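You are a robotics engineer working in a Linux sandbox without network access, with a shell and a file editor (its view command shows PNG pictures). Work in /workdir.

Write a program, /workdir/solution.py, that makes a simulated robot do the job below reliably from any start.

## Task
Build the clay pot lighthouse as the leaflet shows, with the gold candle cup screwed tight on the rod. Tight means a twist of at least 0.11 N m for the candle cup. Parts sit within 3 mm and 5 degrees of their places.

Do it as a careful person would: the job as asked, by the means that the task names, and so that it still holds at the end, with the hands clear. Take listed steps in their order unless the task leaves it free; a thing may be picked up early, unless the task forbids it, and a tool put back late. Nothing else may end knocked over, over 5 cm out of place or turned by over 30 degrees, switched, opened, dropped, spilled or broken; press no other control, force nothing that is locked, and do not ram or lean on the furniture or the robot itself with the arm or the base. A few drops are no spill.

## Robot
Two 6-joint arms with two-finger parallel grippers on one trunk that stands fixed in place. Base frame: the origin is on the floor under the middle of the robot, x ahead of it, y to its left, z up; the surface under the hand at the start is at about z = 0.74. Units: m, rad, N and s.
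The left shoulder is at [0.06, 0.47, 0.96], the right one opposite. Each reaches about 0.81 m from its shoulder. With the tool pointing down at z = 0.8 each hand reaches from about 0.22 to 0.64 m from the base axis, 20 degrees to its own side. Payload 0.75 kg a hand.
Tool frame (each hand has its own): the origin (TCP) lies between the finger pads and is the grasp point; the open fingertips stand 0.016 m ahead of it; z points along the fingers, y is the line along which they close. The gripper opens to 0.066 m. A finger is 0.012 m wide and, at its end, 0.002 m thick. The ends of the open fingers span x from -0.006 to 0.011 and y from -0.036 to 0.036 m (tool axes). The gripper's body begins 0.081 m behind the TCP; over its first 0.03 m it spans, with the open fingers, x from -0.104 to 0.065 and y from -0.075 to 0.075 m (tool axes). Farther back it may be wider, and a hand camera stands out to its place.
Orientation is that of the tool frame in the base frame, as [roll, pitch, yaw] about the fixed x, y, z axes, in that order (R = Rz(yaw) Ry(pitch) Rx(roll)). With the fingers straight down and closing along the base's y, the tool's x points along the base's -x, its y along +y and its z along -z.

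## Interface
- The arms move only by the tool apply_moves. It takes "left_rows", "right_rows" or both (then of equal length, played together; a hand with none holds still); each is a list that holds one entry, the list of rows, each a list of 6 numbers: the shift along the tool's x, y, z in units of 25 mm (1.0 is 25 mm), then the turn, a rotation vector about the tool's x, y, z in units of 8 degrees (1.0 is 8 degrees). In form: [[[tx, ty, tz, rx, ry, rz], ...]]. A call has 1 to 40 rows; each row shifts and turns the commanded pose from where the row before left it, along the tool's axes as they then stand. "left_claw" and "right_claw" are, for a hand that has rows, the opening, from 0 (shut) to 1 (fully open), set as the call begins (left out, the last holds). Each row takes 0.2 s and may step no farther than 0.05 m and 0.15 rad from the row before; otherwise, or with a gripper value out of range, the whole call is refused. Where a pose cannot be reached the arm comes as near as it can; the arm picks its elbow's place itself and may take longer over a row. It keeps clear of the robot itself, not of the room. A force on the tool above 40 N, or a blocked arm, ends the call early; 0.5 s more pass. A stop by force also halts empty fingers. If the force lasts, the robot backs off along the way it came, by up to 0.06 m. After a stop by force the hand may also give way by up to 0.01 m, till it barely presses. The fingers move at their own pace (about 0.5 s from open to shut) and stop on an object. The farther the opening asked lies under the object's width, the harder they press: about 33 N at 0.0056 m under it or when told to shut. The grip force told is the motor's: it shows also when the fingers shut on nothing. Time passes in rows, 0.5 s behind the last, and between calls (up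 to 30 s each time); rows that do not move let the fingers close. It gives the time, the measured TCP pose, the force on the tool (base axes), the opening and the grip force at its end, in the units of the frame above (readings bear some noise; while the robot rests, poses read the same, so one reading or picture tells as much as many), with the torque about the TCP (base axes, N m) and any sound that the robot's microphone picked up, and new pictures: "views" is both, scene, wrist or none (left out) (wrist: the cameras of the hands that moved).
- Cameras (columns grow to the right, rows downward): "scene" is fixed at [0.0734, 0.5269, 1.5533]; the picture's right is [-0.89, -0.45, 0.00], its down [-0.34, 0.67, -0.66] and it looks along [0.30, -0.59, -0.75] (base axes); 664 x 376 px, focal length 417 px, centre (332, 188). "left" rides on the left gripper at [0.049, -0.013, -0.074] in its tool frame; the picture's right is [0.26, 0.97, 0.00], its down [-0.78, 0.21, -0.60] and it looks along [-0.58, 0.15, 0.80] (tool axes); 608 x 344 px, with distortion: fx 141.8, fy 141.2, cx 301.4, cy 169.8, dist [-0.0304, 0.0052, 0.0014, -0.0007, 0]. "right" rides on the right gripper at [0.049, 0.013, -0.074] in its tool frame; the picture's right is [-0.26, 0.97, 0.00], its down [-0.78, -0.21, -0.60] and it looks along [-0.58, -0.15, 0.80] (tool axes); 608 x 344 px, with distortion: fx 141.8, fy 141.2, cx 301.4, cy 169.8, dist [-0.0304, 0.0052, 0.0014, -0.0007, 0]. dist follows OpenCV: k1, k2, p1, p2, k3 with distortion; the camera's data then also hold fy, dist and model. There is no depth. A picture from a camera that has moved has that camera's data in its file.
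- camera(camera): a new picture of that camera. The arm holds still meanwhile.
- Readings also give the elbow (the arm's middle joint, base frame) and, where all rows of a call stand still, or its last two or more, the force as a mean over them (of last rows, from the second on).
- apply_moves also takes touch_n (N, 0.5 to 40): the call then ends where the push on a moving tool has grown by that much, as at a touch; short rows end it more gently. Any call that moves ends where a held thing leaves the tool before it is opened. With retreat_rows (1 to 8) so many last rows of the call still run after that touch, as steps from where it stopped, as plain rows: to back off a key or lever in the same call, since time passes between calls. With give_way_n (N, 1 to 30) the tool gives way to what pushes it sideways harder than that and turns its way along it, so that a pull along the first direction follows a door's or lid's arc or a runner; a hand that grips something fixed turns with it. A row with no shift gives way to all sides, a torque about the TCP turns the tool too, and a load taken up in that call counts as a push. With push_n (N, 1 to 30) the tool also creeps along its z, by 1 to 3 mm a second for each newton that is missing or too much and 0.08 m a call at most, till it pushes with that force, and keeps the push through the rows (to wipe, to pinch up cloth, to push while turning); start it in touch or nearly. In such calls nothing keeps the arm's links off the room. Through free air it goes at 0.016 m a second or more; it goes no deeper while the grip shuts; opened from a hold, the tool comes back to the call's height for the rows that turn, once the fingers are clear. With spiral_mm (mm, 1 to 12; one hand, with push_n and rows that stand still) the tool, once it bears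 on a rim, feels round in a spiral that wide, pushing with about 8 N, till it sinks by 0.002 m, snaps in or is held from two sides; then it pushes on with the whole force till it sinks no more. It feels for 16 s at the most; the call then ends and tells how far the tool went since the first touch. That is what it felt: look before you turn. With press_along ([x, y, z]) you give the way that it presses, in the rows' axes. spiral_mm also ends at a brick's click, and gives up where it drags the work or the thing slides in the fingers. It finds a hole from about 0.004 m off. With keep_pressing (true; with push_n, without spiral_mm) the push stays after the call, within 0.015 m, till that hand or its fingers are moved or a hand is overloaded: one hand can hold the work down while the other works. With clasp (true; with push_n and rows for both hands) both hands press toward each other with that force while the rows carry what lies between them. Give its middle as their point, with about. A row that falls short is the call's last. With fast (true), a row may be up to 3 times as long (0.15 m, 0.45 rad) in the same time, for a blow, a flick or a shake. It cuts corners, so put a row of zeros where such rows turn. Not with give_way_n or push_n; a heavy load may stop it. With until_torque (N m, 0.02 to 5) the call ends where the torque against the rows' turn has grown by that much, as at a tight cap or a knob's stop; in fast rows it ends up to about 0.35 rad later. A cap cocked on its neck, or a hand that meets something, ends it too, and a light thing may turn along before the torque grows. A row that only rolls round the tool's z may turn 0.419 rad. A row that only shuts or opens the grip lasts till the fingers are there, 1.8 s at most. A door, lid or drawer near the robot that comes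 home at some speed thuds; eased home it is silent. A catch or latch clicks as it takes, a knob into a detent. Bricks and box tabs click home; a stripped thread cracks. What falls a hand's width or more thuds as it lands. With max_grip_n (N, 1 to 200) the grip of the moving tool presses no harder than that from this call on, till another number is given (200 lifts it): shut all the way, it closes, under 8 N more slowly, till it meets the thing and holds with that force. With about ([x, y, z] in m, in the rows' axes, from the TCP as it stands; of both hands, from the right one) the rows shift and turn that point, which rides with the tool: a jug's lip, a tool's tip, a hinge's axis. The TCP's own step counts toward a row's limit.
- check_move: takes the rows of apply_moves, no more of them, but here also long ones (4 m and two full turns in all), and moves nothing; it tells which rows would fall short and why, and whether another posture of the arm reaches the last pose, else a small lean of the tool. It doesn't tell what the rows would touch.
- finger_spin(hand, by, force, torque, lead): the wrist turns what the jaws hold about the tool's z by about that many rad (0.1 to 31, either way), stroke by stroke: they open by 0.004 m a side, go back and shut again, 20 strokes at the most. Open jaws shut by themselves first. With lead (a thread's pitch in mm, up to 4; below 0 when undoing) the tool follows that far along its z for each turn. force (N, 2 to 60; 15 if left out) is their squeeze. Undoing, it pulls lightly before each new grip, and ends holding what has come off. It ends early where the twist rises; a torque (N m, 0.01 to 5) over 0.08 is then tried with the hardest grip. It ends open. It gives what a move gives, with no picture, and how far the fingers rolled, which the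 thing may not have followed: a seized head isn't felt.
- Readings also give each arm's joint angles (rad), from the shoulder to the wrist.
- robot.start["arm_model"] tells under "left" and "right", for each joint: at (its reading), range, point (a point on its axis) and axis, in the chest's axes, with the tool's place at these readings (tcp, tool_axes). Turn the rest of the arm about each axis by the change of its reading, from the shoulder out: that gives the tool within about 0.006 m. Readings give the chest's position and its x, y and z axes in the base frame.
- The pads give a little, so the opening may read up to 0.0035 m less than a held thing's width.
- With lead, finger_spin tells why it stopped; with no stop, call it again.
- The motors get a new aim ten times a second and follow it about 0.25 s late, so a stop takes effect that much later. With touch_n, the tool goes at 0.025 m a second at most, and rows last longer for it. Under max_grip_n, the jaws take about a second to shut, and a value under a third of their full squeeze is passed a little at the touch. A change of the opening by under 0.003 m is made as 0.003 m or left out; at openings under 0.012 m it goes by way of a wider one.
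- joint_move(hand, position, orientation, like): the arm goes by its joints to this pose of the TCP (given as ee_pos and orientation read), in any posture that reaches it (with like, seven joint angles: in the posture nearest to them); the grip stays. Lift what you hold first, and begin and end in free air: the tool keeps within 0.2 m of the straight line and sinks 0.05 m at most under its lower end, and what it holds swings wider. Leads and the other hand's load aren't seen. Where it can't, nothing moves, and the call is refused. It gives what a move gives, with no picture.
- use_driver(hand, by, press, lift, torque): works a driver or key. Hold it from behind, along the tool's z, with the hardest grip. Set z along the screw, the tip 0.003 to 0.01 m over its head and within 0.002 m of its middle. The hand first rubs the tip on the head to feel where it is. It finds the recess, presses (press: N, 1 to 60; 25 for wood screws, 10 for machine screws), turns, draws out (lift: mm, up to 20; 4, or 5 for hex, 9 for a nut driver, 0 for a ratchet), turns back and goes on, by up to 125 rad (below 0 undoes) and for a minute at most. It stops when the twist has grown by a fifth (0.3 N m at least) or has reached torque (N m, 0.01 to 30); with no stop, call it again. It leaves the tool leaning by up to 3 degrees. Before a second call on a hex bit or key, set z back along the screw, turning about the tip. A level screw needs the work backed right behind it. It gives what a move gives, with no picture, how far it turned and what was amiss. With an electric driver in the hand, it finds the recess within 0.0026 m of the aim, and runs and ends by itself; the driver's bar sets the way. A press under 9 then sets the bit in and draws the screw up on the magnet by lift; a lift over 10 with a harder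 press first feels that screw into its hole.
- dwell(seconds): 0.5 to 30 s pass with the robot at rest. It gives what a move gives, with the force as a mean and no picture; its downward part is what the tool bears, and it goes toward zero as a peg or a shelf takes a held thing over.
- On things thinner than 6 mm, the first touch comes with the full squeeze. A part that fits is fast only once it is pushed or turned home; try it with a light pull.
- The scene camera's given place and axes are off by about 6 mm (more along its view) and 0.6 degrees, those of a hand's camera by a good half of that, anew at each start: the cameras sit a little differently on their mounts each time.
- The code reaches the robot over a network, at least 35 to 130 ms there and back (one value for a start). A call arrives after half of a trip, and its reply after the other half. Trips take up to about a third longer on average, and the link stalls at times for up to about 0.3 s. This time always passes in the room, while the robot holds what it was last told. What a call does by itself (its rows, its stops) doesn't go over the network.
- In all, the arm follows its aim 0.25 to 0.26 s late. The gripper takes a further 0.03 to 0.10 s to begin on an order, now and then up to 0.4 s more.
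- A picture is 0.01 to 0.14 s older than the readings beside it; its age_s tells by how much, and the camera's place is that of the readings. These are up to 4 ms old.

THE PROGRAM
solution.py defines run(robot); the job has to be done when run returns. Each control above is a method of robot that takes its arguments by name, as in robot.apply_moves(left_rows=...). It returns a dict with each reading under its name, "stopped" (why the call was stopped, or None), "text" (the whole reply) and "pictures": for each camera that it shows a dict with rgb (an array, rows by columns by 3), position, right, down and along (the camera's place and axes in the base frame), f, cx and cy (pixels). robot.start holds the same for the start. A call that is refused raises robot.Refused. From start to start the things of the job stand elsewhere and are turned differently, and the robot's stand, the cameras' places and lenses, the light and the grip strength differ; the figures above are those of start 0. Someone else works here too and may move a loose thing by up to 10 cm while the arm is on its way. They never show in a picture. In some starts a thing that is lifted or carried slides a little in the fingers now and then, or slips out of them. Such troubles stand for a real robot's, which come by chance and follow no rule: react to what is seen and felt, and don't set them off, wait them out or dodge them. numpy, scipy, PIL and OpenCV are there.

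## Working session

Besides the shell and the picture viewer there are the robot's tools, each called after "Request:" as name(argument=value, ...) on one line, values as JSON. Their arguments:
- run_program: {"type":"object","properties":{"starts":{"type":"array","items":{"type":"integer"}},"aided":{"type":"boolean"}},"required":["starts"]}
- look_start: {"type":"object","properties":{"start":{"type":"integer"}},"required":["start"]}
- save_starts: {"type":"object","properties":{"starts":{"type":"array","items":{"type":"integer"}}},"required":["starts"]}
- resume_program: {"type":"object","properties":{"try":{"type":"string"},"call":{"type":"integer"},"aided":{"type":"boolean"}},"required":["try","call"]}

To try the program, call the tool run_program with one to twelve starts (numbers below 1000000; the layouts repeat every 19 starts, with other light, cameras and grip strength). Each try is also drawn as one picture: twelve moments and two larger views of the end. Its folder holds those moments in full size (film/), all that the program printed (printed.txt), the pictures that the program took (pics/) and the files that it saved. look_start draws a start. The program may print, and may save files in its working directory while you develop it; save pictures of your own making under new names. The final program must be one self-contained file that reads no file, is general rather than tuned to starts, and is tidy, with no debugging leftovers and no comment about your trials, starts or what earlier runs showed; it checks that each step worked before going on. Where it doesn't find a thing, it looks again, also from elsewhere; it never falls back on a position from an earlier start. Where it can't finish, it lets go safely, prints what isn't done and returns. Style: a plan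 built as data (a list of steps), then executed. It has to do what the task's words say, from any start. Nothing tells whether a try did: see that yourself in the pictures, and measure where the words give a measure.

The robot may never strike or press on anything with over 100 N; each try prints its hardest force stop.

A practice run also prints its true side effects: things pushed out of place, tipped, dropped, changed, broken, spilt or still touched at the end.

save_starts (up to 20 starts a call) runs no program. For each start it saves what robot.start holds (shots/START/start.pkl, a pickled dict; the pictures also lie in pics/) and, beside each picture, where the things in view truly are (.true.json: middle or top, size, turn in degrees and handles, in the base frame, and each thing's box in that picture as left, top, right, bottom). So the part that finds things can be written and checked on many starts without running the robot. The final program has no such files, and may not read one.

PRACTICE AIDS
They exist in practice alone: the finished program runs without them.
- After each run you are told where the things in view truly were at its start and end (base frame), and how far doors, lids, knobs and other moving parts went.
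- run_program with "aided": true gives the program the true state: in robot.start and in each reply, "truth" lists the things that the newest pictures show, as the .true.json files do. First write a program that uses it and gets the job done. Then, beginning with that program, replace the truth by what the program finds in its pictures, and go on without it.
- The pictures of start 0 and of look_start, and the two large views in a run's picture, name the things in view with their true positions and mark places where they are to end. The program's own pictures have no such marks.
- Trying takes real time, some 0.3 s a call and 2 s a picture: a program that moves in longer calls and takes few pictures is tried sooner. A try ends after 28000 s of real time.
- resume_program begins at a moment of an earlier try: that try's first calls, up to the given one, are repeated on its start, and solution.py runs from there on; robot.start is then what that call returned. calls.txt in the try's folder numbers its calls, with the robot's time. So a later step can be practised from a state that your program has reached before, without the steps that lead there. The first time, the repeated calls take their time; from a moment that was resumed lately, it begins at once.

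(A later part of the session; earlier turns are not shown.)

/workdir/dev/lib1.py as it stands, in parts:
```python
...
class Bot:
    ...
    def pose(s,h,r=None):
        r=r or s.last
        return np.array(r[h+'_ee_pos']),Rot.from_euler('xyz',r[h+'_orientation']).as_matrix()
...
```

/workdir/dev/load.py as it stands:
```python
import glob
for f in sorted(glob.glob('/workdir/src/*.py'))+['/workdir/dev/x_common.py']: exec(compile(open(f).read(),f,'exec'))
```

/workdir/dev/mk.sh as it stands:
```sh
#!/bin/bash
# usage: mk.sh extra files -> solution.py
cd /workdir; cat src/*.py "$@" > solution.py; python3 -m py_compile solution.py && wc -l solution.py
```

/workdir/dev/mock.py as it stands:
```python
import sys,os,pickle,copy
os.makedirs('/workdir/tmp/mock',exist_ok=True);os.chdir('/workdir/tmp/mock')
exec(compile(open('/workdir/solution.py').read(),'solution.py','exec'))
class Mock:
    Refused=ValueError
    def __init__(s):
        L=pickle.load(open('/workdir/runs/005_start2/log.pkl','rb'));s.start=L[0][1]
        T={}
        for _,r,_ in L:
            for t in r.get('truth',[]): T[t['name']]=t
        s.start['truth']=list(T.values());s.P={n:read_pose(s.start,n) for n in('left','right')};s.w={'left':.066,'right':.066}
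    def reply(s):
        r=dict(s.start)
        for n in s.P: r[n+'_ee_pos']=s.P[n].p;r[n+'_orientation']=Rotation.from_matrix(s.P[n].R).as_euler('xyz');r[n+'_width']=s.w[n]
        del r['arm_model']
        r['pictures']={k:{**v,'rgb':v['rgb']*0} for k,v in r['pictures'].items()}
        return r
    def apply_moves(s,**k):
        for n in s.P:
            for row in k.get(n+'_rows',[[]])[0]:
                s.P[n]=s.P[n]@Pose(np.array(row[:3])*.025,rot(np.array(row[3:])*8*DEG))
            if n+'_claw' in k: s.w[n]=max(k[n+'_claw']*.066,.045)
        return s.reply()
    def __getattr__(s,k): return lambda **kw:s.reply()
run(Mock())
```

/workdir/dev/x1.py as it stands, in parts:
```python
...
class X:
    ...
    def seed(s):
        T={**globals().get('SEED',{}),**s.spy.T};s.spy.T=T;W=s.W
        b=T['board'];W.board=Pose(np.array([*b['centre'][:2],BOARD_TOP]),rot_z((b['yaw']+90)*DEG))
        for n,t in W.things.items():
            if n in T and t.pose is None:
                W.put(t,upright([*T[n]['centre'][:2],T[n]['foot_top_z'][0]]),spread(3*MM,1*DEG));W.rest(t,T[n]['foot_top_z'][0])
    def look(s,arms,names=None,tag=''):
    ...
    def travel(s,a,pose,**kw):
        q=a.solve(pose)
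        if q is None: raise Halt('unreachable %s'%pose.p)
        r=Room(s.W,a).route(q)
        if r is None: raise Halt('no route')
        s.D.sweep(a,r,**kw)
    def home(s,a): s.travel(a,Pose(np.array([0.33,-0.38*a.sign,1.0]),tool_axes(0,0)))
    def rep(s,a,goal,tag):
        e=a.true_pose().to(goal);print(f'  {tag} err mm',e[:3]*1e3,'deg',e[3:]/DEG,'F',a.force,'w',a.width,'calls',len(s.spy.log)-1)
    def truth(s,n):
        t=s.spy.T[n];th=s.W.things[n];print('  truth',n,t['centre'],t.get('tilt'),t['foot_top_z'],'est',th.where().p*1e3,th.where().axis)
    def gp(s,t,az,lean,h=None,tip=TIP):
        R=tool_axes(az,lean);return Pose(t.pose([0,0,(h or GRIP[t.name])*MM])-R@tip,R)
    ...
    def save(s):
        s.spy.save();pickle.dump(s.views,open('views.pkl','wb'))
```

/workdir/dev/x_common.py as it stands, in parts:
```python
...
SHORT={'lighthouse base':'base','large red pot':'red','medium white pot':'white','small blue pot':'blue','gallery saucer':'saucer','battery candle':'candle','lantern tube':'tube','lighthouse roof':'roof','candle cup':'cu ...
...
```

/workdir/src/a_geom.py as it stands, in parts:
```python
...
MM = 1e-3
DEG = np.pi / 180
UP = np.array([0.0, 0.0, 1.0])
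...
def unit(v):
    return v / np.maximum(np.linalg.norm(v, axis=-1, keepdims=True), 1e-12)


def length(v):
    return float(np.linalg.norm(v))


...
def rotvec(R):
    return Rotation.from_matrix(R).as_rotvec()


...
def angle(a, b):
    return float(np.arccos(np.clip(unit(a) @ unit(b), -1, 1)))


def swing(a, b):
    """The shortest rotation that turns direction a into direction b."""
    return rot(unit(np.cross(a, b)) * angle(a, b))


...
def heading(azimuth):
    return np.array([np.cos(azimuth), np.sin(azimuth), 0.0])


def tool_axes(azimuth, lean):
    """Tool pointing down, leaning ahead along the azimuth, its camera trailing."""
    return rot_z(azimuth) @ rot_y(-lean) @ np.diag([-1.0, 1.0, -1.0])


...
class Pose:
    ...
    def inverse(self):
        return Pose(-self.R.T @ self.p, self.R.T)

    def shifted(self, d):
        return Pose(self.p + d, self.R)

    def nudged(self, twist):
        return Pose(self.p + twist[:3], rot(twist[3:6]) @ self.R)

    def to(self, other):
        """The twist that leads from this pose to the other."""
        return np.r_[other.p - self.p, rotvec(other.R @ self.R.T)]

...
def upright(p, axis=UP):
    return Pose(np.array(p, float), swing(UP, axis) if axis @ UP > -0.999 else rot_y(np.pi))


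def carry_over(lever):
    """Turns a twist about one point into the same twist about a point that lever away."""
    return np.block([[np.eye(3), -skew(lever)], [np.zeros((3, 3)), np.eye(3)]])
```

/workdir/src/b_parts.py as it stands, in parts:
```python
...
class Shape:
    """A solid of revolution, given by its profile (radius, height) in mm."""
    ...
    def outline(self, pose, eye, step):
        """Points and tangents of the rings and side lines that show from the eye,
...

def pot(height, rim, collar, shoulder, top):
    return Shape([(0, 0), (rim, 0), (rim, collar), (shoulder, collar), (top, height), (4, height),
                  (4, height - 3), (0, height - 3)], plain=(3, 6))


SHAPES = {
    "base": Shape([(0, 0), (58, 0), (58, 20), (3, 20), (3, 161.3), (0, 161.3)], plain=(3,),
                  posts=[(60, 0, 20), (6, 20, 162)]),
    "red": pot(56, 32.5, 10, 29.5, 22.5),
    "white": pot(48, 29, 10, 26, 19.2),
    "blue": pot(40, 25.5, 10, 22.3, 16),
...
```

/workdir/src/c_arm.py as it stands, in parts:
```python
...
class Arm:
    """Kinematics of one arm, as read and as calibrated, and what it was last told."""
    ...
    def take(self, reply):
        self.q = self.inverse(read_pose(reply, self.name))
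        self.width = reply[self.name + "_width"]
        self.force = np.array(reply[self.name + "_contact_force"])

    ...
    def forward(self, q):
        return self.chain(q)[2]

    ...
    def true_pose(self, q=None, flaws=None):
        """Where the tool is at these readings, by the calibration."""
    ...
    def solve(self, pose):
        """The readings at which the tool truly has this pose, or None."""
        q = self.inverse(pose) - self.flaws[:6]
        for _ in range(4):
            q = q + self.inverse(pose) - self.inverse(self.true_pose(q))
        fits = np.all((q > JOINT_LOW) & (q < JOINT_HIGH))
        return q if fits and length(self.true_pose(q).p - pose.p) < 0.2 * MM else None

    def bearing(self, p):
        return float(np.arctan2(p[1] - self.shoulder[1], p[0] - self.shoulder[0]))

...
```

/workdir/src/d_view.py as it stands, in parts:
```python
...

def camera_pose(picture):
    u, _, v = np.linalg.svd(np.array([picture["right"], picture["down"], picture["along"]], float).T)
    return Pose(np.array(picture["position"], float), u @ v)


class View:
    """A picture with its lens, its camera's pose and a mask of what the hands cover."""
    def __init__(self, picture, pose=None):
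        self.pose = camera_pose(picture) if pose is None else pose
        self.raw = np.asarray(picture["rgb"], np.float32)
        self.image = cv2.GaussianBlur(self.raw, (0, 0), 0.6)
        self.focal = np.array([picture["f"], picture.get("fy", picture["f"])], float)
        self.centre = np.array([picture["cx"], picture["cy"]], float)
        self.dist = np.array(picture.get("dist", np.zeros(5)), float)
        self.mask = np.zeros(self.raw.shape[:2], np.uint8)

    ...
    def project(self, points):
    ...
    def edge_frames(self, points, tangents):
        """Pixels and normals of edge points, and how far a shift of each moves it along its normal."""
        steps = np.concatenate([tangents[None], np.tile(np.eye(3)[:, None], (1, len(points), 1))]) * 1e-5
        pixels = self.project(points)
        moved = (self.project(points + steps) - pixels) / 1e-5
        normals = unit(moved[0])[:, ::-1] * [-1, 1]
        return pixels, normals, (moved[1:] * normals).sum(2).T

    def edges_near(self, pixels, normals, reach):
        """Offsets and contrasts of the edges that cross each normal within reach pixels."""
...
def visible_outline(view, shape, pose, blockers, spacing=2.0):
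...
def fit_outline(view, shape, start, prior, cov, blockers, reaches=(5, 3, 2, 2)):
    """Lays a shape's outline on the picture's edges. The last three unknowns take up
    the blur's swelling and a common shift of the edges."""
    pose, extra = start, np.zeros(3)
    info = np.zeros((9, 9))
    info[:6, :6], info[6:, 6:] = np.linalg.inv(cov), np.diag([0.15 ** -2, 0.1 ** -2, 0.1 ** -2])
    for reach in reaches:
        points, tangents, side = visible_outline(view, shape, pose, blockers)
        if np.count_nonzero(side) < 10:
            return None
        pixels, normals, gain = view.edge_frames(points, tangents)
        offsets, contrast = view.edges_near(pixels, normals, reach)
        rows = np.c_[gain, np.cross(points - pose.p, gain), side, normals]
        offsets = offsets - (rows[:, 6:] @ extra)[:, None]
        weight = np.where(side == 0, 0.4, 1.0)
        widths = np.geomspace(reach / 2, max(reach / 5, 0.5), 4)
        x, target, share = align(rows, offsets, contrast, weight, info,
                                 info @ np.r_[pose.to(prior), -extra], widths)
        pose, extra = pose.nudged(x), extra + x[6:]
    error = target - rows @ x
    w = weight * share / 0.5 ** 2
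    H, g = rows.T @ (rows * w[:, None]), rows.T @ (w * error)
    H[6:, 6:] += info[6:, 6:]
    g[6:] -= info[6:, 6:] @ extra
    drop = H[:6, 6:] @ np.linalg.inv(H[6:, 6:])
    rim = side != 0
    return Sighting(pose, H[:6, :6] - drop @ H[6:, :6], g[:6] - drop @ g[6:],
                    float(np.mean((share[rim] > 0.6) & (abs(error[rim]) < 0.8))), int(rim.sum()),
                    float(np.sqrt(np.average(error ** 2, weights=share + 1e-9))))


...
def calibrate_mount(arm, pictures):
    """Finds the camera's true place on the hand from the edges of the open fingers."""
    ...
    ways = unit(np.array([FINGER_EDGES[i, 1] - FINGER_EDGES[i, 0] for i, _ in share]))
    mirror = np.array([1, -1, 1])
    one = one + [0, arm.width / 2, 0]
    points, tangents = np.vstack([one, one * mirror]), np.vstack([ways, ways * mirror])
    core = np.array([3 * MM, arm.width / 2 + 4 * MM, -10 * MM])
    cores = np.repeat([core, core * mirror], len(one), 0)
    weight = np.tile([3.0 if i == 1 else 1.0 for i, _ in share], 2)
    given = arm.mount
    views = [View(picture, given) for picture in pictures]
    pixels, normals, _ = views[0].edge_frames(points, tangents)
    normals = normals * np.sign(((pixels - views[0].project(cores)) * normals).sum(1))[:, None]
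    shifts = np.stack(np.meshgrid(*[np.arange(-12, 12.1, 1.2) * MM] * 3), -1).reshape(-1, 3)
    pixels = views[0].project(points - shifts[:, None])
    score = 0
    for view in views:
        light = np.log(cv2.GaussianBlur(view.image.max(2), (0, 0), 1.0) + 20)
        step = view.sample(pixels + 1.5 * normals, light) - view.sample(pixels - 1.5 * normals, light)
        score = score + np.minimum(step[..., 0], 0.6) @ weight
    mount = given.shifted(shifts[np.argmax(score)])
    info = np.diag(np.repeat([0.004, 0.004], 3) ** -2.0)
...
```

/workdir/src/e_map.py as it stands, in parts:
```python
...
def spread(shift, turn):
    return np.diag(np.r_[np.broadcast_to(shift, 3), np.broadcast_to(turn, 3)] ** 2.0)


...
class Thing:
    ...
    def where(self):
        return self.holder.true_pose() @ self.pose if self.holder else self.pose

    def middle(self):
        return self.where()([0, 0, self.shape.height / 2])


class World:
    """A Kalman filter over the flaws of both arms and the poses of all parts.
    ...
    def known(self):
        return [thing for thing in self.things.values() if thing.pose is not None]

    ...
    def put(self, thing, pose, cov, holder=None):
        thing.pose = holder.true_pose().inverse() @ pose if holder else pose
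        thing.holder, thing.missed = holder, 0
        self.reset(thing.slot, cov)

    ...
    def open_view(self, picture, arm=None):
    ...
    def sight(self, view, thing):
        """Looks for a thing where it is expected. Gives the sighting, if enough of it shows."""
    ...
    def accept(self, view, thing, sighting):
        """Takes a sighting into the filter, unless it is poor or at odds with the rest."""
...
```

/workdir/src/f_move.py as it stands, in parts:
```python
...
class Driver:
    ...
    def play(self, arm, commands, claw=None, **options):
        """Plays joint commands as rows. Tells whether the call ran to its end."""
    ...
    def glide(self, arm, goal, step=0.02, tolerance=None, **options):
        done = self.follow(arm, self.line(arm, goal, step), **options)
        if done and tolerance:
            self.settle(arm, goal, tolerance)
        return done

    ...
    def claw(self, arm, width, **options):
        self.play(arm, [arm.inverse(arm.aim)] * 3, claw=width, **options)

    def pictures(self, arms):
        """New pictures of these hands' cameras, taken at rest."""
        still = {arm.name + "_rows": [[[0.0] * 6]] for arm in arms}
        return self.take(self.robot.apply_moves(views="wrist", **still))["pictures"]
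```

```bash
cd /workdir; cat > dev/crop.py <<'E'
# crop.py run idx:cam:name ... -> tmp/o.png  (raw above, overlay below)
exec(open('/workdir/dev/load.py').read())
import sys
run=sys.argv[1];L=pickle.load(open(f'/workdir/runs/{run}/log.pkl','rb'));V=pickle.load(open(f'/workdir/runs/{run}/views.pkl','rb'))
cols=[]
for a in sys.argv[2:]:
    i,c,n=a.split(':');i=int(i);c={'l':'left','r':'right'}[c]
    rec=[v for v in V if v[0]==i and v[1]==c][0];v=View(L[i][2]['pictures'][c],Pose(*rec[3]));pose=Pose(*rec[4][n]);sh=SHAPES[n]
    P,T,S=sh.outline(pose,v.pose.p,2e-3);px=v.project(P);m=(px.min(0)+px.max(0))/2;h=(px.max(0)-px.min(0)).max()*0.65;k=450/(2*h)
    M=np.array([[-k,0,225+k*m[0]],[0,-k,225+k*m[1]]]);im=cv2.warpAffine(v.raw[:,:,::-1].astype('u1'),M,(450,450),flags=cv2.INTER_CUBIC);o=im.copy()
    for p,s in zip(px@M[:,:2].T+M[:,2],S): cv2.circle(o,(int(round(p[0])),int(round(p[1]))),1,(255,0,255) if s else (0,255,0),-1)
    cols.append(np.vstack([im,o]))
cv2.imwrite('/workdir/tmp/o.png',np.hstack(cols))
E
python3 dev/crop.py 009_start2 20:r:cup 24:r:cup 50:l:cup 45:r:cup
```

```text
(no output)
```

View /workdir/tmp/o.png

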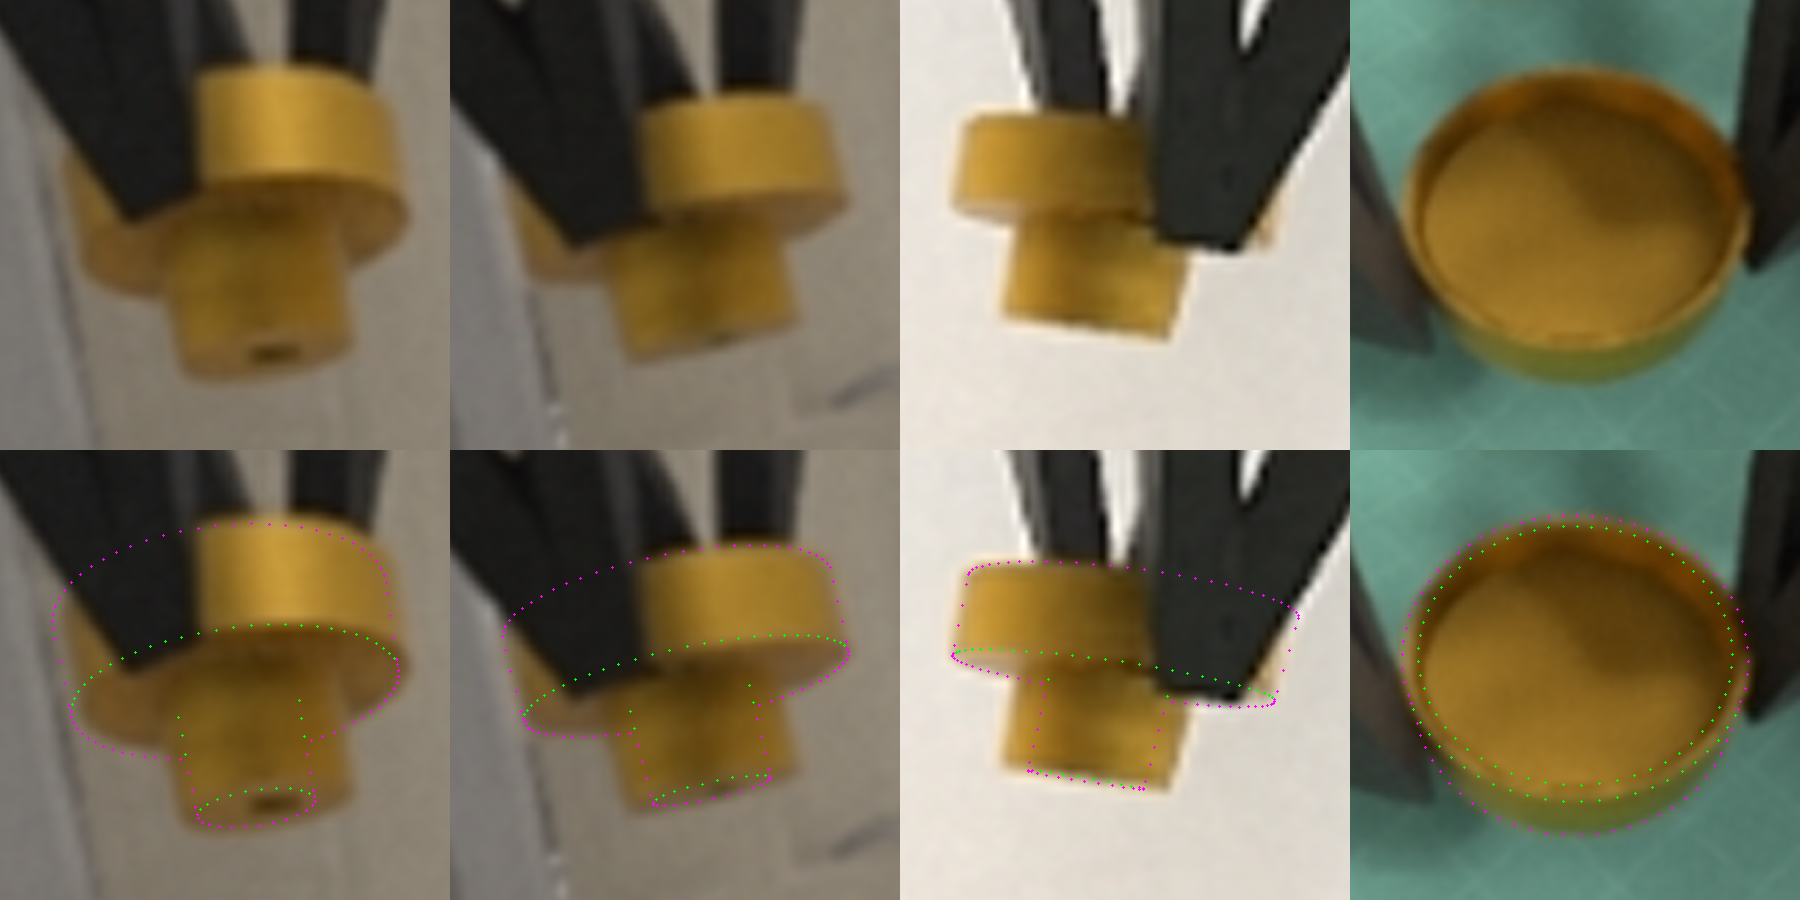

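```bash
cd /workdir; grep "look" runs/007_start2/printed.txt | cut -c1-120 | sed -n '1,24p'; python3 dev/crop.py 007_start2 60:r:base 27:r:red 86:l:white 192:l:saucer 2>&1 | tail -1;  grep "under" runs/007_start2/printed.txt | cut -c1-60
```

```text
  look 5 l  cup+0.78/2 tub+1.00/5 bas+0.90/1
  look 5 r  can+0.88/1 roo+1.00/0 sau+1.00/1 whi+0.81/7 bas+0.78/10 blu+0.97/4 red+1.00/2 tub+0.97/13
  look 7 l  red+0.93/5 sau+1.00/2 bas+0.88/11 tub+1.00/1
  look 10 l  red+0.93/1 bas+0.80/8
  look 18 l  red+0.88/0
  look 22 l  red+0.89/0 sau+1.00/0 bas+0.88/6 tub+1.00/0
  look 25 l under red+0.87/0 sau+1.00/2 roo+0.90/1 bas+0.91/6 whi+0.86/7
  look 25 r under bas+0.88/7 blu-0.99/51 red-0.96/32 sau+0.96/19 whi+0.93/7 can-0.53/0
  look 27 l under red+0.87/0 sau+1.00/0 bas+0.90/3 whi+0.88/4
  look 27 r under bas+0.86/1 red+0.90/18 tub+0.97/3 cup-0.50/0 sau+0.95/2 blu+0.99/11 whi+1.00/4
  look 32 l  red+0.86/0 sau+1.00/1 bas+0.88/2 whi+0.94/1
  look 32 r  bas+0.86/3 red+0.93/3 tub+0.98/1 cup+0.61/16 sau+0.93/2 blu+0.97/2 whi+1.00/2
  look 40 l  red+0.86/0 bas+0.79/4
  look 40 r  red+0.99/1 bas+0.83/1
  look 48 l  red+0.87/0 bas+0.80/4
  look 48 r  red+1.00/1 bas+0.83/4
  look 50 l  red+0.88/0 bas+0.86/2
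  look 50 r  red+0.99/1 bas+0.83/3
  look 60 l  red+0.88/8 bas+0.79/10 sau+1.00/3 whi+0.93/10 blu-0.82/32
  look 60 r  bas+0.87/0 red+1.00/5 tub+0.92/2 cup+0.63/5 sau+0.93/3 blu+0.97/2 whi+1.00/0
  look 62 l  bas+0.81/12 red+0.88/0 sau+0.96/0 can+0.95/0 whi+0.98/1 blu+0.81/19
  look 62 r  bas+0.85/1 red+1.00/6 tub+0.93/1 cup+0.78/6 sau+0.94/1 blu+0.97/2 whi+1.00/1
  look 64 l  bas+0.86/3 sau+0.95/0 red+1.00/2 can+0.92/1 whi+0.91/2 blu+0.99/7 tub-0.91/74
  look 64 r  bas+0.83/5 red+0.98/2 tub+1.00/2 cup+0.74/2 sau+0.93/3 blu+0.98/2 whi+1.00/1
IndexError: list index out of range
  look 25 l under red+0.87/0 sau+1.00/2 roo+0.90/1 bas+0.91/
  look 25 r under bas+0.88/7 blu-0.99/51 red-0.96/32 sau+0.9
  look 27 l under red+0.87/0 sau+1.00/0 bas+0.90/3 whi+0.88/
  look 27 r under bas+0.86/1 red+0.90/18 tub+0.97/3 cup-0.50
  look 87 r under whi+0.87/2 bas+0.95/16 tub+1.00/17 red+1.0
  look 87 l under bas-0.89/34 red+1.00/0 sau+0.96/0 can+0.95
  look 89 r under whi+0.88/2 bas+0.97/4 tub+1.00/17 cup+0.92
  look 89 l under bas+0.83/7 sau+0.95/6 red+1.00/11 can+1.00
  look 140 r under blu+0.98/0 whi+0.95/2 bas+0.92/3 tub+1.00
  look 140 l under bas+0.81/12 whi+0.88/4 red+0.98/1 sau+1.0
  look 142 r under blu+0.99/0 whi+0.98/2 bas+0.94/4 tub+1.00
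  look 142 l under whi+0.93/1 bas+0.79/11 sau+0.94/0 red+1.0
  look 191 r under sau+0.92/2 blu+1.00/2 whi+0.98/1 bas+0.90
  look 191 l under whi+0.96/0 bas+0.87/12 red+1.00/1 blu+0.9
  look 193 r under sau+0.92/1 blu+1.00/2 whi+0.98/1 bas+0.90
  look 193 l under blu+0.97/2 whi+0.98/1 bas+0.83/7 red+1.00
```

```bash
cd /workdir; python3 dev/crop.py 007_start2 27:r:base 25:r:red 87:l:white 191:l:saucer
```

```text
(no output)
```

View /workdir/tmp/o.png

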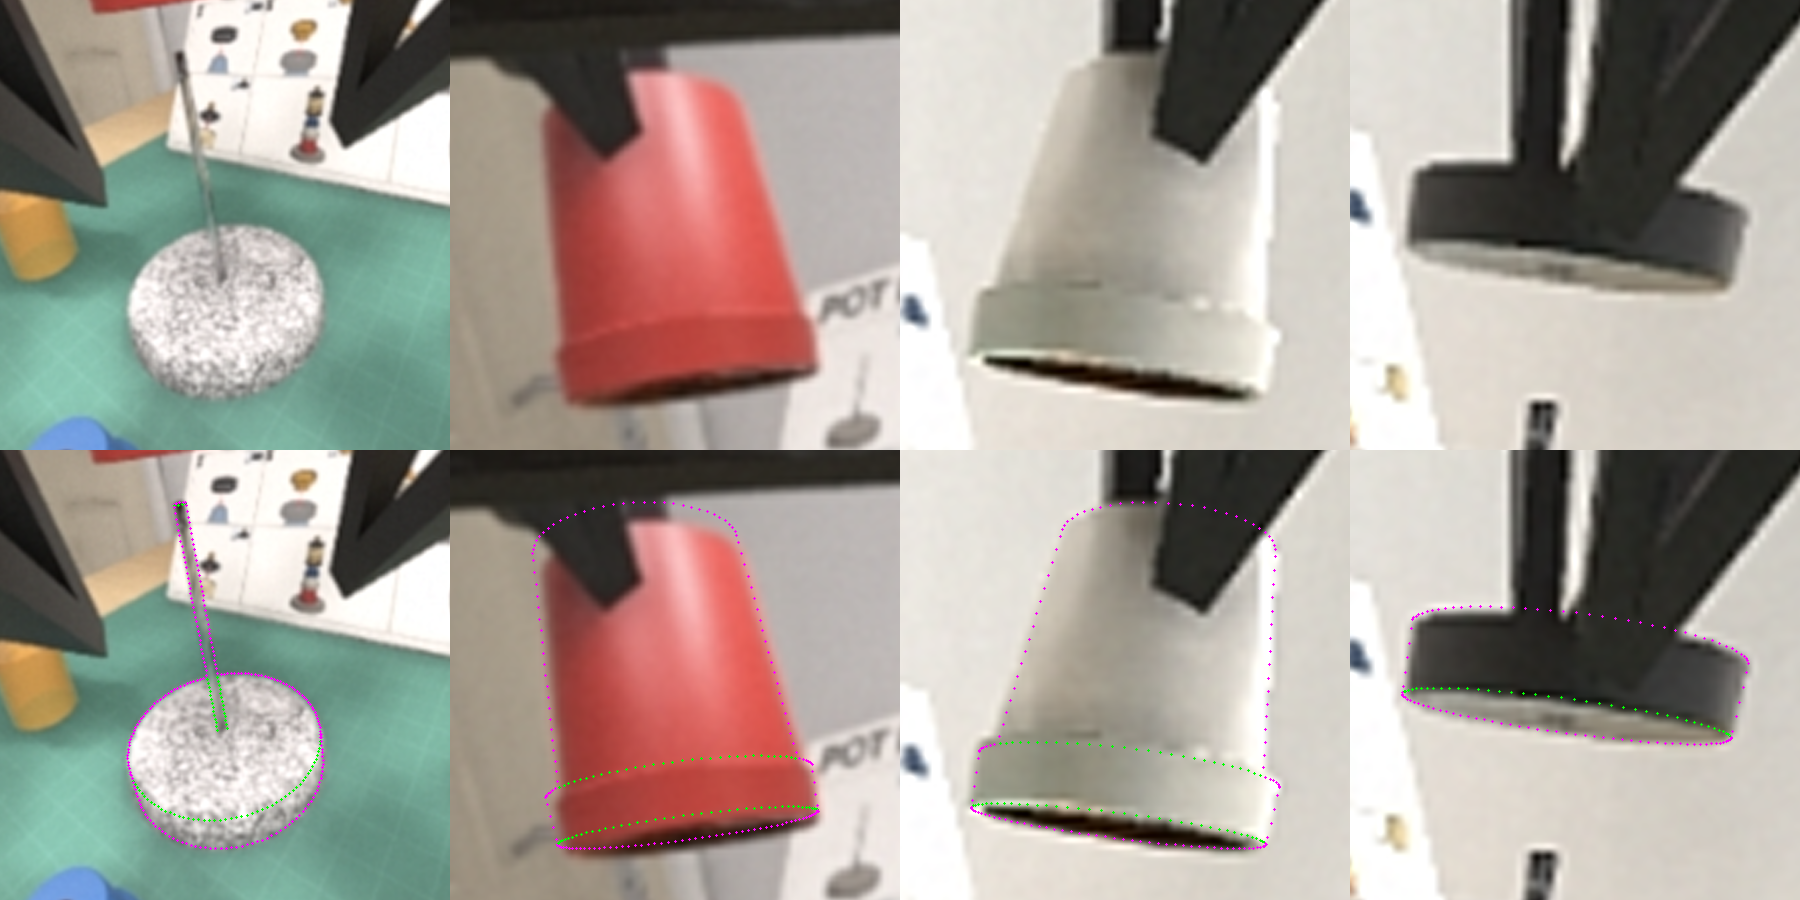

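```bash
cd /workdir; cat > dev/mkset.py <<'E'
exec(open('/workdir/dev/load.py').read())
import sys
def from_views(run):
    L=pickle.load(open(f'/workdir/runs/{run}/log.pkl','rb'));V=pickle.load(open(f'/workdir/runs/{run}/views.pkl','rb'));out=[]
    for i,c,tag,pose,things,mask in V:
        pic=L[i][2]['pictures'][c];T={SHORT[t['name']]:t for t in L[i][2].get('truth',[]) if t['name'] in SHORT}
        out.append(dict(run=run,i=i,cam=c,pic=pic,pose=pose,things=things,truth=T,mask=mask))
    return out
def from005():
    L=pickle.load(open('/workdir/runs/005_start2/log.pkl','rb'));s=L[0][1];arms=[Arm(n,s) for n in('left','right')];W=World(arms);out=[];T={}
    for a in arms: calibrate_mount(a,[s['pictures'][a.name]])
    for tag,r,c in L:
        for t in r.get('truth',[]):
            if t['name'] in SHORT: T[SHORT[t['name']]]=t
    for n,t in W.things.items():
        W.put(t,upright([*T[n]['centre'][:2],T[n]['foot_top_z'][0]]),spread(0.5*MM,0.1*DEG))
    for i,(tag,r,c) in enumerate(L[:86]):
        for a in arms: a.take(r)
        for a in arms:
            if a.name in r.get('pictures',{}):
                v=W.open_view(r['pictures'][a.name],a)
                for t in sorted(W.known(),key=lambda t:angle(t.middle()-v.pose.p,v.pose.axis)): W.accept(v,t,W.sight(v,t))
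                if i>2: out.append(dict(run='005',i=i,cam=a.name,pic=r['pictures'][a.name],pose=(v.pose.p,v.pose.R),things={t.name:(t.pose.p,t.pose.R) for t in W.known()},truth=T,mask=np.packbits(v.mask)))
    return out
for run in sys.argv[1:]:
    pickle.dump(from005() if run=='005' else from_views(run),open(f'/workdir/tmp/set_{run}.pkl','wb'))
E
python3 dev/mkset.py 005 007_start2 009_start2
cat > dev/bundle.py <<'E'
exec(open('/workdir/dev/load.py').read())
import sys,scipy.sparse as sp,scipy.sparse.linalg as sl
potf=lambda rim,cr,ch,sh,top,H,hole:([(0,0),(rim,0),(cr,ch),(sh,ch),(top,H),(hole,H),(hole,H-3),(0,H-3)],(3,6))
MOD={'base':(lambda R,H,c,cz,b,r,T:([(0,0),(R-b,0),(R,b),(R,H-cz),(R-c,H),(r,H),(r,T),(0,T)],(5,)),[59.5,20,3,3,2,3,161.4],[1,.3,2,2,2,.3,.2]),
'red':(potf,[32.5,31,10,29.3,22.5,56,4.5],[.3,2,2,2,2,.3,1]),
'white':(potf,[29,27.5,10,25.7,19.2,48,4.5],[.3,2,2,2,2,.3,1]),
'blue':(potf,[25.5,24,10,22.3,16,40,4.5],[.3,2,2,2,2,.3,1]),
'saucer':(lambda b,R,H,r,f,h:([(h,0),(b,0),(R,H),(r,H),(r,f),(h,f),(h,0)],(0,4)),[30,30,12,27.5,3,4.5],[1,.3,.3,1,1,1]),
'cup':(lambda n,nh,R,H,r,f:([(0,0),(n,0),(n,nh),(R,nh),(R,H),(r,H),(r,f),(0,f)],(2,)),[11.7,12.3,21.5,23,20,15.3],[1,1,.3,.3,1,1]),
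'candle':(lambda R,h,a,ah,b,bh,c,T:([(0,0),(R,0),(R,h),(c,h),(a,ah),(b,bh),(0,T)],(3,4,5)),[19,16,3.8,21,3.3,26,1.5,33],[.3,1,1,1,1,1,1,.3]),
'tube':(lambda r,R,H:([(r,0),(R,0),(R,H),(r,H),(r,0)],(0,)),[23.3,25.4,61],[1,.3,.3]),
'roof':(lambda p,ph,R,bh,n,nh,k,kh,k2,t,T:([(0,0),(p,0),(p,ph),(R,ph),(R,bh),(n,nh),(k,kh),(k,k2),(t,T),(0,T)],(2,5,8)),[22,8,30,9.3,5,27.7,8.3,27.8,37.8,4,42],[2,2,.3,1,2,2,1,2,2,2,.3])}
exec(open('/workdir/tmp/mod.py').read()) if len(glob.glob('/workdir/tmp/mod.py')) else None
par={n:np.array(m[1],float) for n,m in MOD.items()}
D=[d for f in sys.argv[1:] for d in pickle.load(open(f'/workdir/tmp/set_{f}.pkl','rb'))]
N=0;ps={}
for n in par: ps[n]=slice(N,N+len(par[n]));N+=len(par[n])
objs={};sw={}
for d in D:
    v=View(d['pic'],Pose(*d['pose']));v.raw=None;v.image=v.image.astype(np.float32);v.mask=np.unpackbits(d['mask'])[:v.mask.size].reshape(v.mask.shape);d['v']=v;d['pic']=None;d['s']=N;N+=6;d['p0']=v.pose;d['o']={}
    k=(d['run'],d['cam'])
    if k not in sw: sw[k]=[N,0.];N+=1
    for n,(p,R) in d['things'].items():
        t=d['truth'].get(n)
        if t is None: continue
        still=t['tilt']==0 and t['foot_top_z'][0] in(0.74,0.749)
        key=(d['run'],n,tuple(t['centre']),t['yaw']) if still else (d['run'],n,d['i'])
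        if key not in objs: objs[key]=dict(s=N,pose=Pose(p,R),t=t,still=still,n=n,p0=Pose(p,R));N+=6
        d['o'][n]=objs[key]
print(len(D),N)
for it,reach in enumerate((4,3,3,2,2,2,2,2)):
    SH={n:Shape(*MOD[n][0](*par[n])) for n in par}
    dV={n:np.array([(np.array(MOD[n][0](*(par[n]+e))[0])*MM-SH[n].profile) for e in np.eye(len(par[n]))]) for n in par}
    H=np.zeros((N,N));g=np.zeros(N);stat={n:[] for n in par}
    def add(idx,J,r,w): H[np.ix_(idx,idx)]+=J.T@(J*w[:,None]);g[idx]+=J.T@(w*r)
    for d in D:
        v=d['v'];k=sw[(d['run'],d['cam'])]
        for n,o in d['o'].items():
            pose=o['pose'];sh=SH[n]
            if angle(pose.p-v.pose.p,v.pose.axis)>66*DEG or length(pose.p-v.pose.p)>0.4: continue
            bl=[(SH[m],u['pose']) for m,u in d['o'].items() if m!=n and m!='tube' and length(np.cross(u['pose'].p-v.pose.p,unit(pose.p-v.pose.p)))<0.2]
            P,T,S=visible_outline(v,sh,pose,bl)
            if len(P)<20: continue
            px,nr,gain=v.edge_frames(P,T);off,con=v.edges_near(px,nr,reach);off=off-(S*k[1])[:,None]
            wd=max(reach/3,.5);st=con**2/(con**2+36)*np.sqrt(con/(con.max(1,keepdims=True)+1e-6));od=st*np.exp(-.5*(off/wd)**2);tot=od.sum(1)+1e-9;r=(od*off).sum(1)/tot;w=tot/(tot+.12)/wd**2*np.where(S==0,.5,1)
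            loc=(P-pose.p)@pose.R;rz=np.c_[np.hypot(loc[:,0],loc[:,1]),loc[:,2]];rad=unit((P-pose.p)-loc[:,2:]*pose.axis)
            a,b=sh.profile[:-1],sh.profile[1:];tt=np.clip(((rz[:,None]-a)*(b-a)).sum(2)/np.maximum(((b-a)**2).sum(1),1e-14),0,1);ds=np.linalg.norm(a+tt[...,None]*(b-a)-rz[:,None],axis=2);j=ds.argmin(1);tt=tt[np.arange(len(j)),j]
            dd=dV[n][:,j]*(1-tt)[:,None]+dV[n][:,j+1]*tt[:,None];Jp=(dd[...,0]*(gain*rad).sum(1)+dd[...,1]*(gain@pose.axis)).T
            J=np.c_[Jp,gain,np.cross(P-pose.p,gain),-gain,-np.cross(P-v.pose.p,gain),S]
            add(np.r_[np.arange(N)[ps[n]],o['s']+np.arange(6),d['s']+np.arange(6),k[0]],J,r,w*0.5);stat[n].append((w*r*r).sum()/w.sum())
        add(d['s']+np.arange(6),np.eye(6),v.pose.to(d['p0']),np.repeat([3*MM,.6*DEG],3)**-2.)
    for o in objs.values():
        p=o['pose'];h=SH[o['n']].height/2;t=o['t'];i=o['s']+np.arange(6)
        add(i,carry_over(h*p.axis)[:3],np.array(t['centre'])-p([0,0,h]),np.array([.4,.4,1 if o['still'] else .4])**-2./MM**2)
        add(i,np.eye(6)[3:],rotvec(swing(p.axis,UP)),np.full(3,(0.03 if o['still'] else 0.5+t['tilt'])*DEG)**-2.)
        if o['still']: add(i,np.eye(6)[2:3],np.array([t['foot_top_z'][0]-p.p[2]]),np.array([(.15*MM)**-2]))
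    for n in par: add(np.arange(N)[ps[n]],np.eye(len(par[n])),MOD[n][1]-par[n],np.array(MOD[n][2],float)**-2*4)
    for k in sw.values(): H[k[0],k[0]]+=100
    x=sl.spsolve(sp.csc_matrix(H),g)*(1.3 if it>2 else 1)
    for n in par: par[n]=par[n]+x[ps[n]]
    for d in D: d['v'].pose=d['v'].pose.nudged(x[d['s']:d['s']+6])
    for o in objs.values(): o['pose']=o['pose'].nudged(x[o['s']:o['s']+6])
    for k in sw.values(): k[1]+=x[k[0]]
    if it in(3,7):
        for n in par: print(it,n,par[n].round(2),len(stat[n]),np.sqrt(np.mean(stat[n])).round(3))
        print({k:round(v[1],2) for k,v in sw.items()})
E
time python3 dev/bundle.py 005 007_start2 009_start2
```

```text
200 2792
3 base [ 58.62  19.69   1.66   4.81  -0.42   2.89 161.58] 166 0.51
3 red [32.28 32.77 10.97 31.17 22.71 55.97  3.82] 139 0.346
3 white [28.95 29.46 11.29 26.87 19.33 47.96  3.73] 134 0.381
3 blue [25.36 25.86 11.12 23.16 16.03 40.04  3.54] 116 0.357
3 saucer [29.69 29.71 11.42 28.91  3.81  3.52] 144 0.417
3 cup [11.91 12.76 21.3  23.13 21.09 15.35] 56 0.424
3 candle [19.07 16.79  4.03 20.85  3.82 26.57  2.07 33.23] 32 0.432
3 tube [25.06 25.38 61.4 ] 138 0.445
3 roof [20.56  9.22 30.02  9.87  3.83 25.85  8.45 27.98 37.91  4.26 42.01] 28 0.369
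{('005', 'left'): np.float64(-0.08), ('005', 'right'): np.float64(-0.28), ('007_start2', 'left'): np.float64(-0.27), ('007_start2', 'right'): np.float64(-0.35), ('009_start2', 'left'): np.float64(-0.28), ('009_start2', 'right'): np.float64(-0.46)}
7 base [ 58.51  19.24   1.3    5.02  -0.71   2.91 161.54] 166 0.487
7 red [32.28 32.75 10.98 31.14 22.71 55.92  3.81] 139 0.304
7 white [28.94 29.43 11.25 26.75 19.36 47.94  3.75] 134 0.333
7 blue [25.37 25.83 11.08 23.13 16.   40.03  3.55] 116 0.327
7 saucer [29.54 29.69 11.51 29.67  4.08  3.66] 143 0.34
7 cup [11.84 12.9  21.28 23.22 21.39 14.59] 56 0.405
7 candle [19.07 16.71  4.03 20.87  3.78 26.71  2.11 33.25] 32 0.416
7 tube [25.52 25.48 61.26] 135 0.339
7 roof [19.42  9.71 30.11  9.71  4.19 25.78  8.46 28.05 37.98  4.22 42.01] 28 0.292
{('005', 'left'): np.float64(-0.17), ('005', 'right'): np.float64(-0.25), ('007_start2', 'left'): np.float64(-0.23), ('007_start2', 'right'): np.float64(-0.33), ('009_start2', 'left'): np.float64(-0.24), ('009_start2', 'right'): np.float64(-0.44)}
real	0m19.926s
user	0m19.747s
sys	0m0.372s
```

```bash
cd /workdir; cat > tmp/mod.py <<'E'
import os
MOD['base']=(lambda Rb,Rt,H,r,T:([(0,0),(Rb,0),(Rt,H),(r,H),(r,T),(0,T)],(3,)),[60,57.5,20,3,161.5],[1,2,.2,.3,.2])
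MOD['saucer']=(lambda b,R,H,h:([(h,0),(b,0),(R,H),(R-2,H),(R-2,3),(h,3),(h,0)],(0,3,4)),[30,30,12,3.7],[1,.3,.3,1])
MOD['cup']=(lambda n,nh,R,H:([(0,0),(n,0),(n,nh),(R,nh),(R,H),(R-1.3,H),(R-1.3,15),(0,15)],(2,5,6)),[11.9,12.8,21.5,23],[1,1,.3,.3])
MOD['tube']=(lambda R,H:([(R-2,0),(R,0),(R,H),(R-2,H),(R-2,0)],(0,3)),[25.4,61],[.3,.3])
G=float(os.environ.get('G',1));_V=View
class View(_V):
    def __init__(s,*a):
        _V.__init__(s,*a);s.image=cv2.GaussianBlur((255*(s.raw/255)**G).astype('f4'),(0,0),0.6)
E
for g in 1 1.6 2.2; do echo G $g; G=$g python3 dev/bundle.py 005 007_start2 009_start2 | tail -10 | sed 's/np.float64//g'; done
```

```text
G 1
7 base [ 59.38  57.66  18.9    2.95 161.63] 166 0.476
7 red [32.35 32.82 11.08 31.22 22.76 56.02  3.81] 139 0.297
7 white [29.01 29.5  11.34 26.83 19.41 48.02  3.75] 135 0.33
7 blue [25.46 25.9  11.15 23.23 16.04 40.11  3.55] 116 0.318
7 saucer [29.74 29.76 11.42  3.08] 136 0.353
7 cup [11.96 12.95 21.36 23.3 ] 55 0.368
7 candle [19.11 16.74  4.04 20.85  3.8  26.72  2.13 33.25] 32 0.417
7 tube [25.57 61.2 ] 138 0.314
7 roof [19.46  9.73 30.16  9.73  4.25 25.9   8.48 28.09 38.03  4.29 42.01] 28 0.289
{('005', 'left'): (-0.2), ('005', 'right'): (-0.31), ('007_start2', 'left'): (-0.31), ('007_start2', 'right'): (-0.37), ('009_start2', 'left'): (-0.35), ('009_start2', 'right'): (-0.54)}
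G 1.6
7 base [ 59.28  57.42  18.93   2.95 161.68] 166 0.49
7 red [32.4  32.83 11.18 31.37 22.71 56.07  3.96] 140 0.305
7 white [28.85 29.39 11.3  26.72 19.34 48.02  3.91] 134 0.327
7 blue [25.46 25.87 11.3  23.33 15.97 40.18  3.83] 116 0.324
7 saucer [29.87 29.92 11.61  3.15] 137 0.324
7 cup [12.04 13.04 21.45 23.32] 55 0.377
7 candle [19.02 16.76  4.15 20.87  3.93 26.75  2.13 33.27] 32 0.417
7 tube [25.49 61.17] 138 0.302
7 roof [17.72  9.88 30.2   9.88  4.18 26.16  8.48 28.2  38.16  4.48 42.01] 28 0.287
{('005', 'left'): (-0.18), ('005', 'right'): (-0.26), ('007_start2', 'left'): (-0.25), ('007_start2', 'right'): (-0.34), ('009_start2', 'left'): (-0.3), ('009_start2', 'right'): (-0.51)}
G 2.2
7 base [ 59.18  57.2   19.02   2.96 161.71] 166 0.501
7 red [32.47 32.84 11.27 31.49 22.67 56.11  4.07] 140 0.331
7 white [28.7  29.31 11.32 26.67 19.29 48.04  4.  ] 134 0.336
7 blue [25.49 25.84 11.42 23.41 15.92 40.2   4.  ] 116 0.343
7 saucer [29.97 30.03 11.8   3.07] 137 0.302
7 cup [12.09 13.1  21.45 23.37] 55 0.382
7 candle [18.95 16.81  4.21 20.86  4.03 27.    2.13 33.28] 32 0.422
7 tube [25.41 61.17] 138 0.316
7 roof [16.6   9.95 30.24  9.95  4.19 26.19  8.47 28.22 38.17  4.72 42.02] 28 0.299
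{('005', 'left'): (-0.15), ('005', 'right'): (-0.23), ('007_start2', 'left'): (-0.21), ('007_start2', 'right'): (-0.32), ('009_start2', 'left'): (-0.27), ('009_start2', 'right'): (-0.49)}
```

```bash
cd /workdir; python3 - <<'E'
p='/workdir/src/b_parts.py';s=open(p).read()
a=s.index("def pot(")
s=s[:a]+'''def pot(foot, collar, shoulder, top, height):
    return Shape([(0, 0), (foot, 0), (collar, 11.3), (shoulder, 11.3), (top, height), (4, height),
                  (4, height - 3), (0, height - 3)], plain=(3, 6))


SHAPES = {
    "base": Shape([(0, 0), (59.3, 0), (57.4, 19), (2.95, 19), (2.95, 161.7), (0, 161.7)], plain=(3,),
                  posts=[(60, 0, 20), (6, 20, 162)]),
    "red": pot(32.4, 32.8, 31.4, 22.7, 56.1),
    "white": pot(28.8, 29.4, 26.7, 19.3, 48),
    "blue": pot(25.5, 25.9, 23.3, 16, 40.2),
    "saucer": Shape([(3.5, 0), (29.9, 0), (29.9, 11.7), (28, 11.7), (28, 3), (3.5, 3), (3.5, 0)], plain=(0, 3, 4)),
    "cup": Shape([(0, 0), (12, 0), (12, 13), (21.45, 13), (21.45, 23.3), (20.1, 23.3), (20.1, 15), (0, 15)],
                 plain=(2, 5, 6)),
    "candle": Shape([(0, 0), (19, 0), (19, 16.8), (2.1, 16.8), (4.1, 20.9), (3.9, 26.8), (0, 33.3)],
                    plain=(3, 4, 5), posts=[(19, 0, 17), (4, 17, 33)]),
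    "tube": Shape([(23.4, 0), (25.45, 0), (25.45, 61.2), (23.4, 61.2), (23.4, 0)], plain=(0, 3)),
    "roof": Shape([(0, 0), (20, 0), (20, 9.8), (30.2, 9.8), (4.2, 26.2), (8.5, 28.2), (8.5, 38.2), (4.5, 42), (0, 42)],
                  plain=(2, 4, 7), posts=[(30, 0, 14), (20, 14, 21), (9, 21, 42)]),
}
'''
open(p,'w').write(s)
p='/workdir/src/d_view.py';s=open(p).read()
s=s.replace("self.image = cv2.GaussianBlur(self.raw, (0, 0), 0.6)","self.image = cv2.GaussianBlur(255 * (self.raw / 255) ** 1.7, (0, 0), 0.6)")
s=s.replace("pose, extra = start, np.zeros(3)","pose, extra = start, USUAL_SWELL")
s=s.replace("info @ np.r_[pose.to(prior), -extra]","info @ np.r_[pose.to(prior), USUAL_SWELL - extra]")
s=s.replace("g[6:] -= info[6:, 6:] @ extra","g[6:] += info[6:, 6:] @ (USUAL_SWELL - extra)")
s=s.replace("def camera_pose(picture):","USUAL_SWELL = np.array([-0.28, 0, 0])\n\n\ndef camera_pose(picture):")
s=s.replace("""    views = [View(picture, given) for picture in pictures]
""","""    views = [View(picture, given) for picture in pictures]
    for view in views:
        view.image = cv2.GaussianBlur(view.raw, (0, 0), 0.6)
""")
open(p,'w').write(s)
E
cat > dev/x1c.py <<'E'
def run(robot):
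    x=X(robot);W=x.W;D=x.D;L,R=x.arms;T=W.things;rng=np.random.default_rng(0)
    try:
        x.seed()
        for a in x.arms: x.home(a)
        x.spy.camera(camera='scene');D.pictures(x.arms);x.seed();x.look(x.arms)
        base=T['base'];a=R
        f=lambda v:' '.join('%6.1f'%x for x in v*1e3)
        for lean,d in((15,0.56),(0,0.56)):
            P=Pose(a.shoulder*[1,1,0]+d*heading(0.5)+0.95*UP,tool_axes(0.5,lean*DEG));x.travel(a,P);q0=a.solve(P)
            print('A hold')
            for k in range(3): D.play(a,[a.inverse(a.aim)]*5);print(f(a.inverse(a.aim)-a.q))
            print('B ramps')
            for step,rows in((0.002,1),(0.002,8)):
                c=a.solve(P.shifted(0.02*UP));D.play(a,[c]);c0=a.solve(P.shifted(0.02*UP));z=0.02
                for k in range(22):
                    cs=[a.solve(P.shifted((z-step*(j+1)/rows)*UP)) for j in range(rows)];z-=step;D.play(a,cs)
                    if k>9: print(f(a.inverse(a.aim)-a.q),'|',f(a.forward(a.q).to(a.aim)))
                print()
            print('C dither')
            band=np.array([4,20,11,7,7,5])*1e-3
            for k in range(8):
                c=a.solve(P.shifted(rng.uniform(-3,3,3)*MM));cs=[]
                for j,amp in enumerate(np.linspace(1.6,0.3,19)): cs+=[c+band*amp*(-1)**j]*2
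                D.play(a,cs+[c]);print(f(a.inverse(a.aim)-a.q),'|',f(a.forward(a.q).to(a.aim)))
            print('D same way')
            for k in range(8):
                c=a.solve(P.shifted(rng.uniform(-3,3,3)*MM));b=np.array([12,50,30,20,-20,15])*1e-3
                D.play(a,[c-b]*3+[c-b*t for t in np.linspace(0.9,0,10)]);print(f(a.inverse(a.aim)-a.q),'|',f(a.forward(a.q).to(a.aim)))
        x.home(a);t=base;az=a.bearing(t.pose.p);g=lambda:x.gp(t,az,20*DEG,h=85)
        x.travel(a,g().shifted(-0.06*heading(az)+0.03*UP));x.look([a]);D.glide(a,g(),step=0.01,tolerance=1*MM);x.look([a]);D.claw(a,0,max_grip_n=30);D.claw(a,0);x.rep(a,g(),'shut')
        G=a.true_pose()
        for dz in range(4,30,4):
            D.glide(a,G.shifted(dz*MM*UP),step=0.002,learn=False);x.rep(a,G,'lift %d'%dz)
            if a.true_pose().p[2]-G.p[2]>0.008: break
        x.spy.camera(camera='scene');x.truth('base')
        D.glide(a,G.shifted(dz*MM*UP+[0.05,0.07,0]),step=0.005,learn=False);x.rep(a,G,'moved');x.spy.camera(camera='scene');x.truth('base')
        D.glide(a,G.shifted(np.array([0.05,0.07,-0.002])),step=0.002,learn=False);x.rep(a,G,'set');D.claw(a,0.05);x.rep(a,G,'open');x.spy.camera(camera='scene');x.truth('base')
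        D.glide(a,a.true_pose().shifted(-0.06*heading(az)+0.03*UP))
    except Exception:
        import traceback;print(traceback.format_exc())
    finally:
        x.save()
E
dev/mk.sh dev/x_common.py dev/x1.py dev/x1c.py; time python3 dev/mock.py 2>&1 | grep -v look | cut -c1-150 | grep -A12 Traceb
```

```text
1063 solution.py
real	0m2.174s
user	0m1.977s
sys	0m0.570s
```

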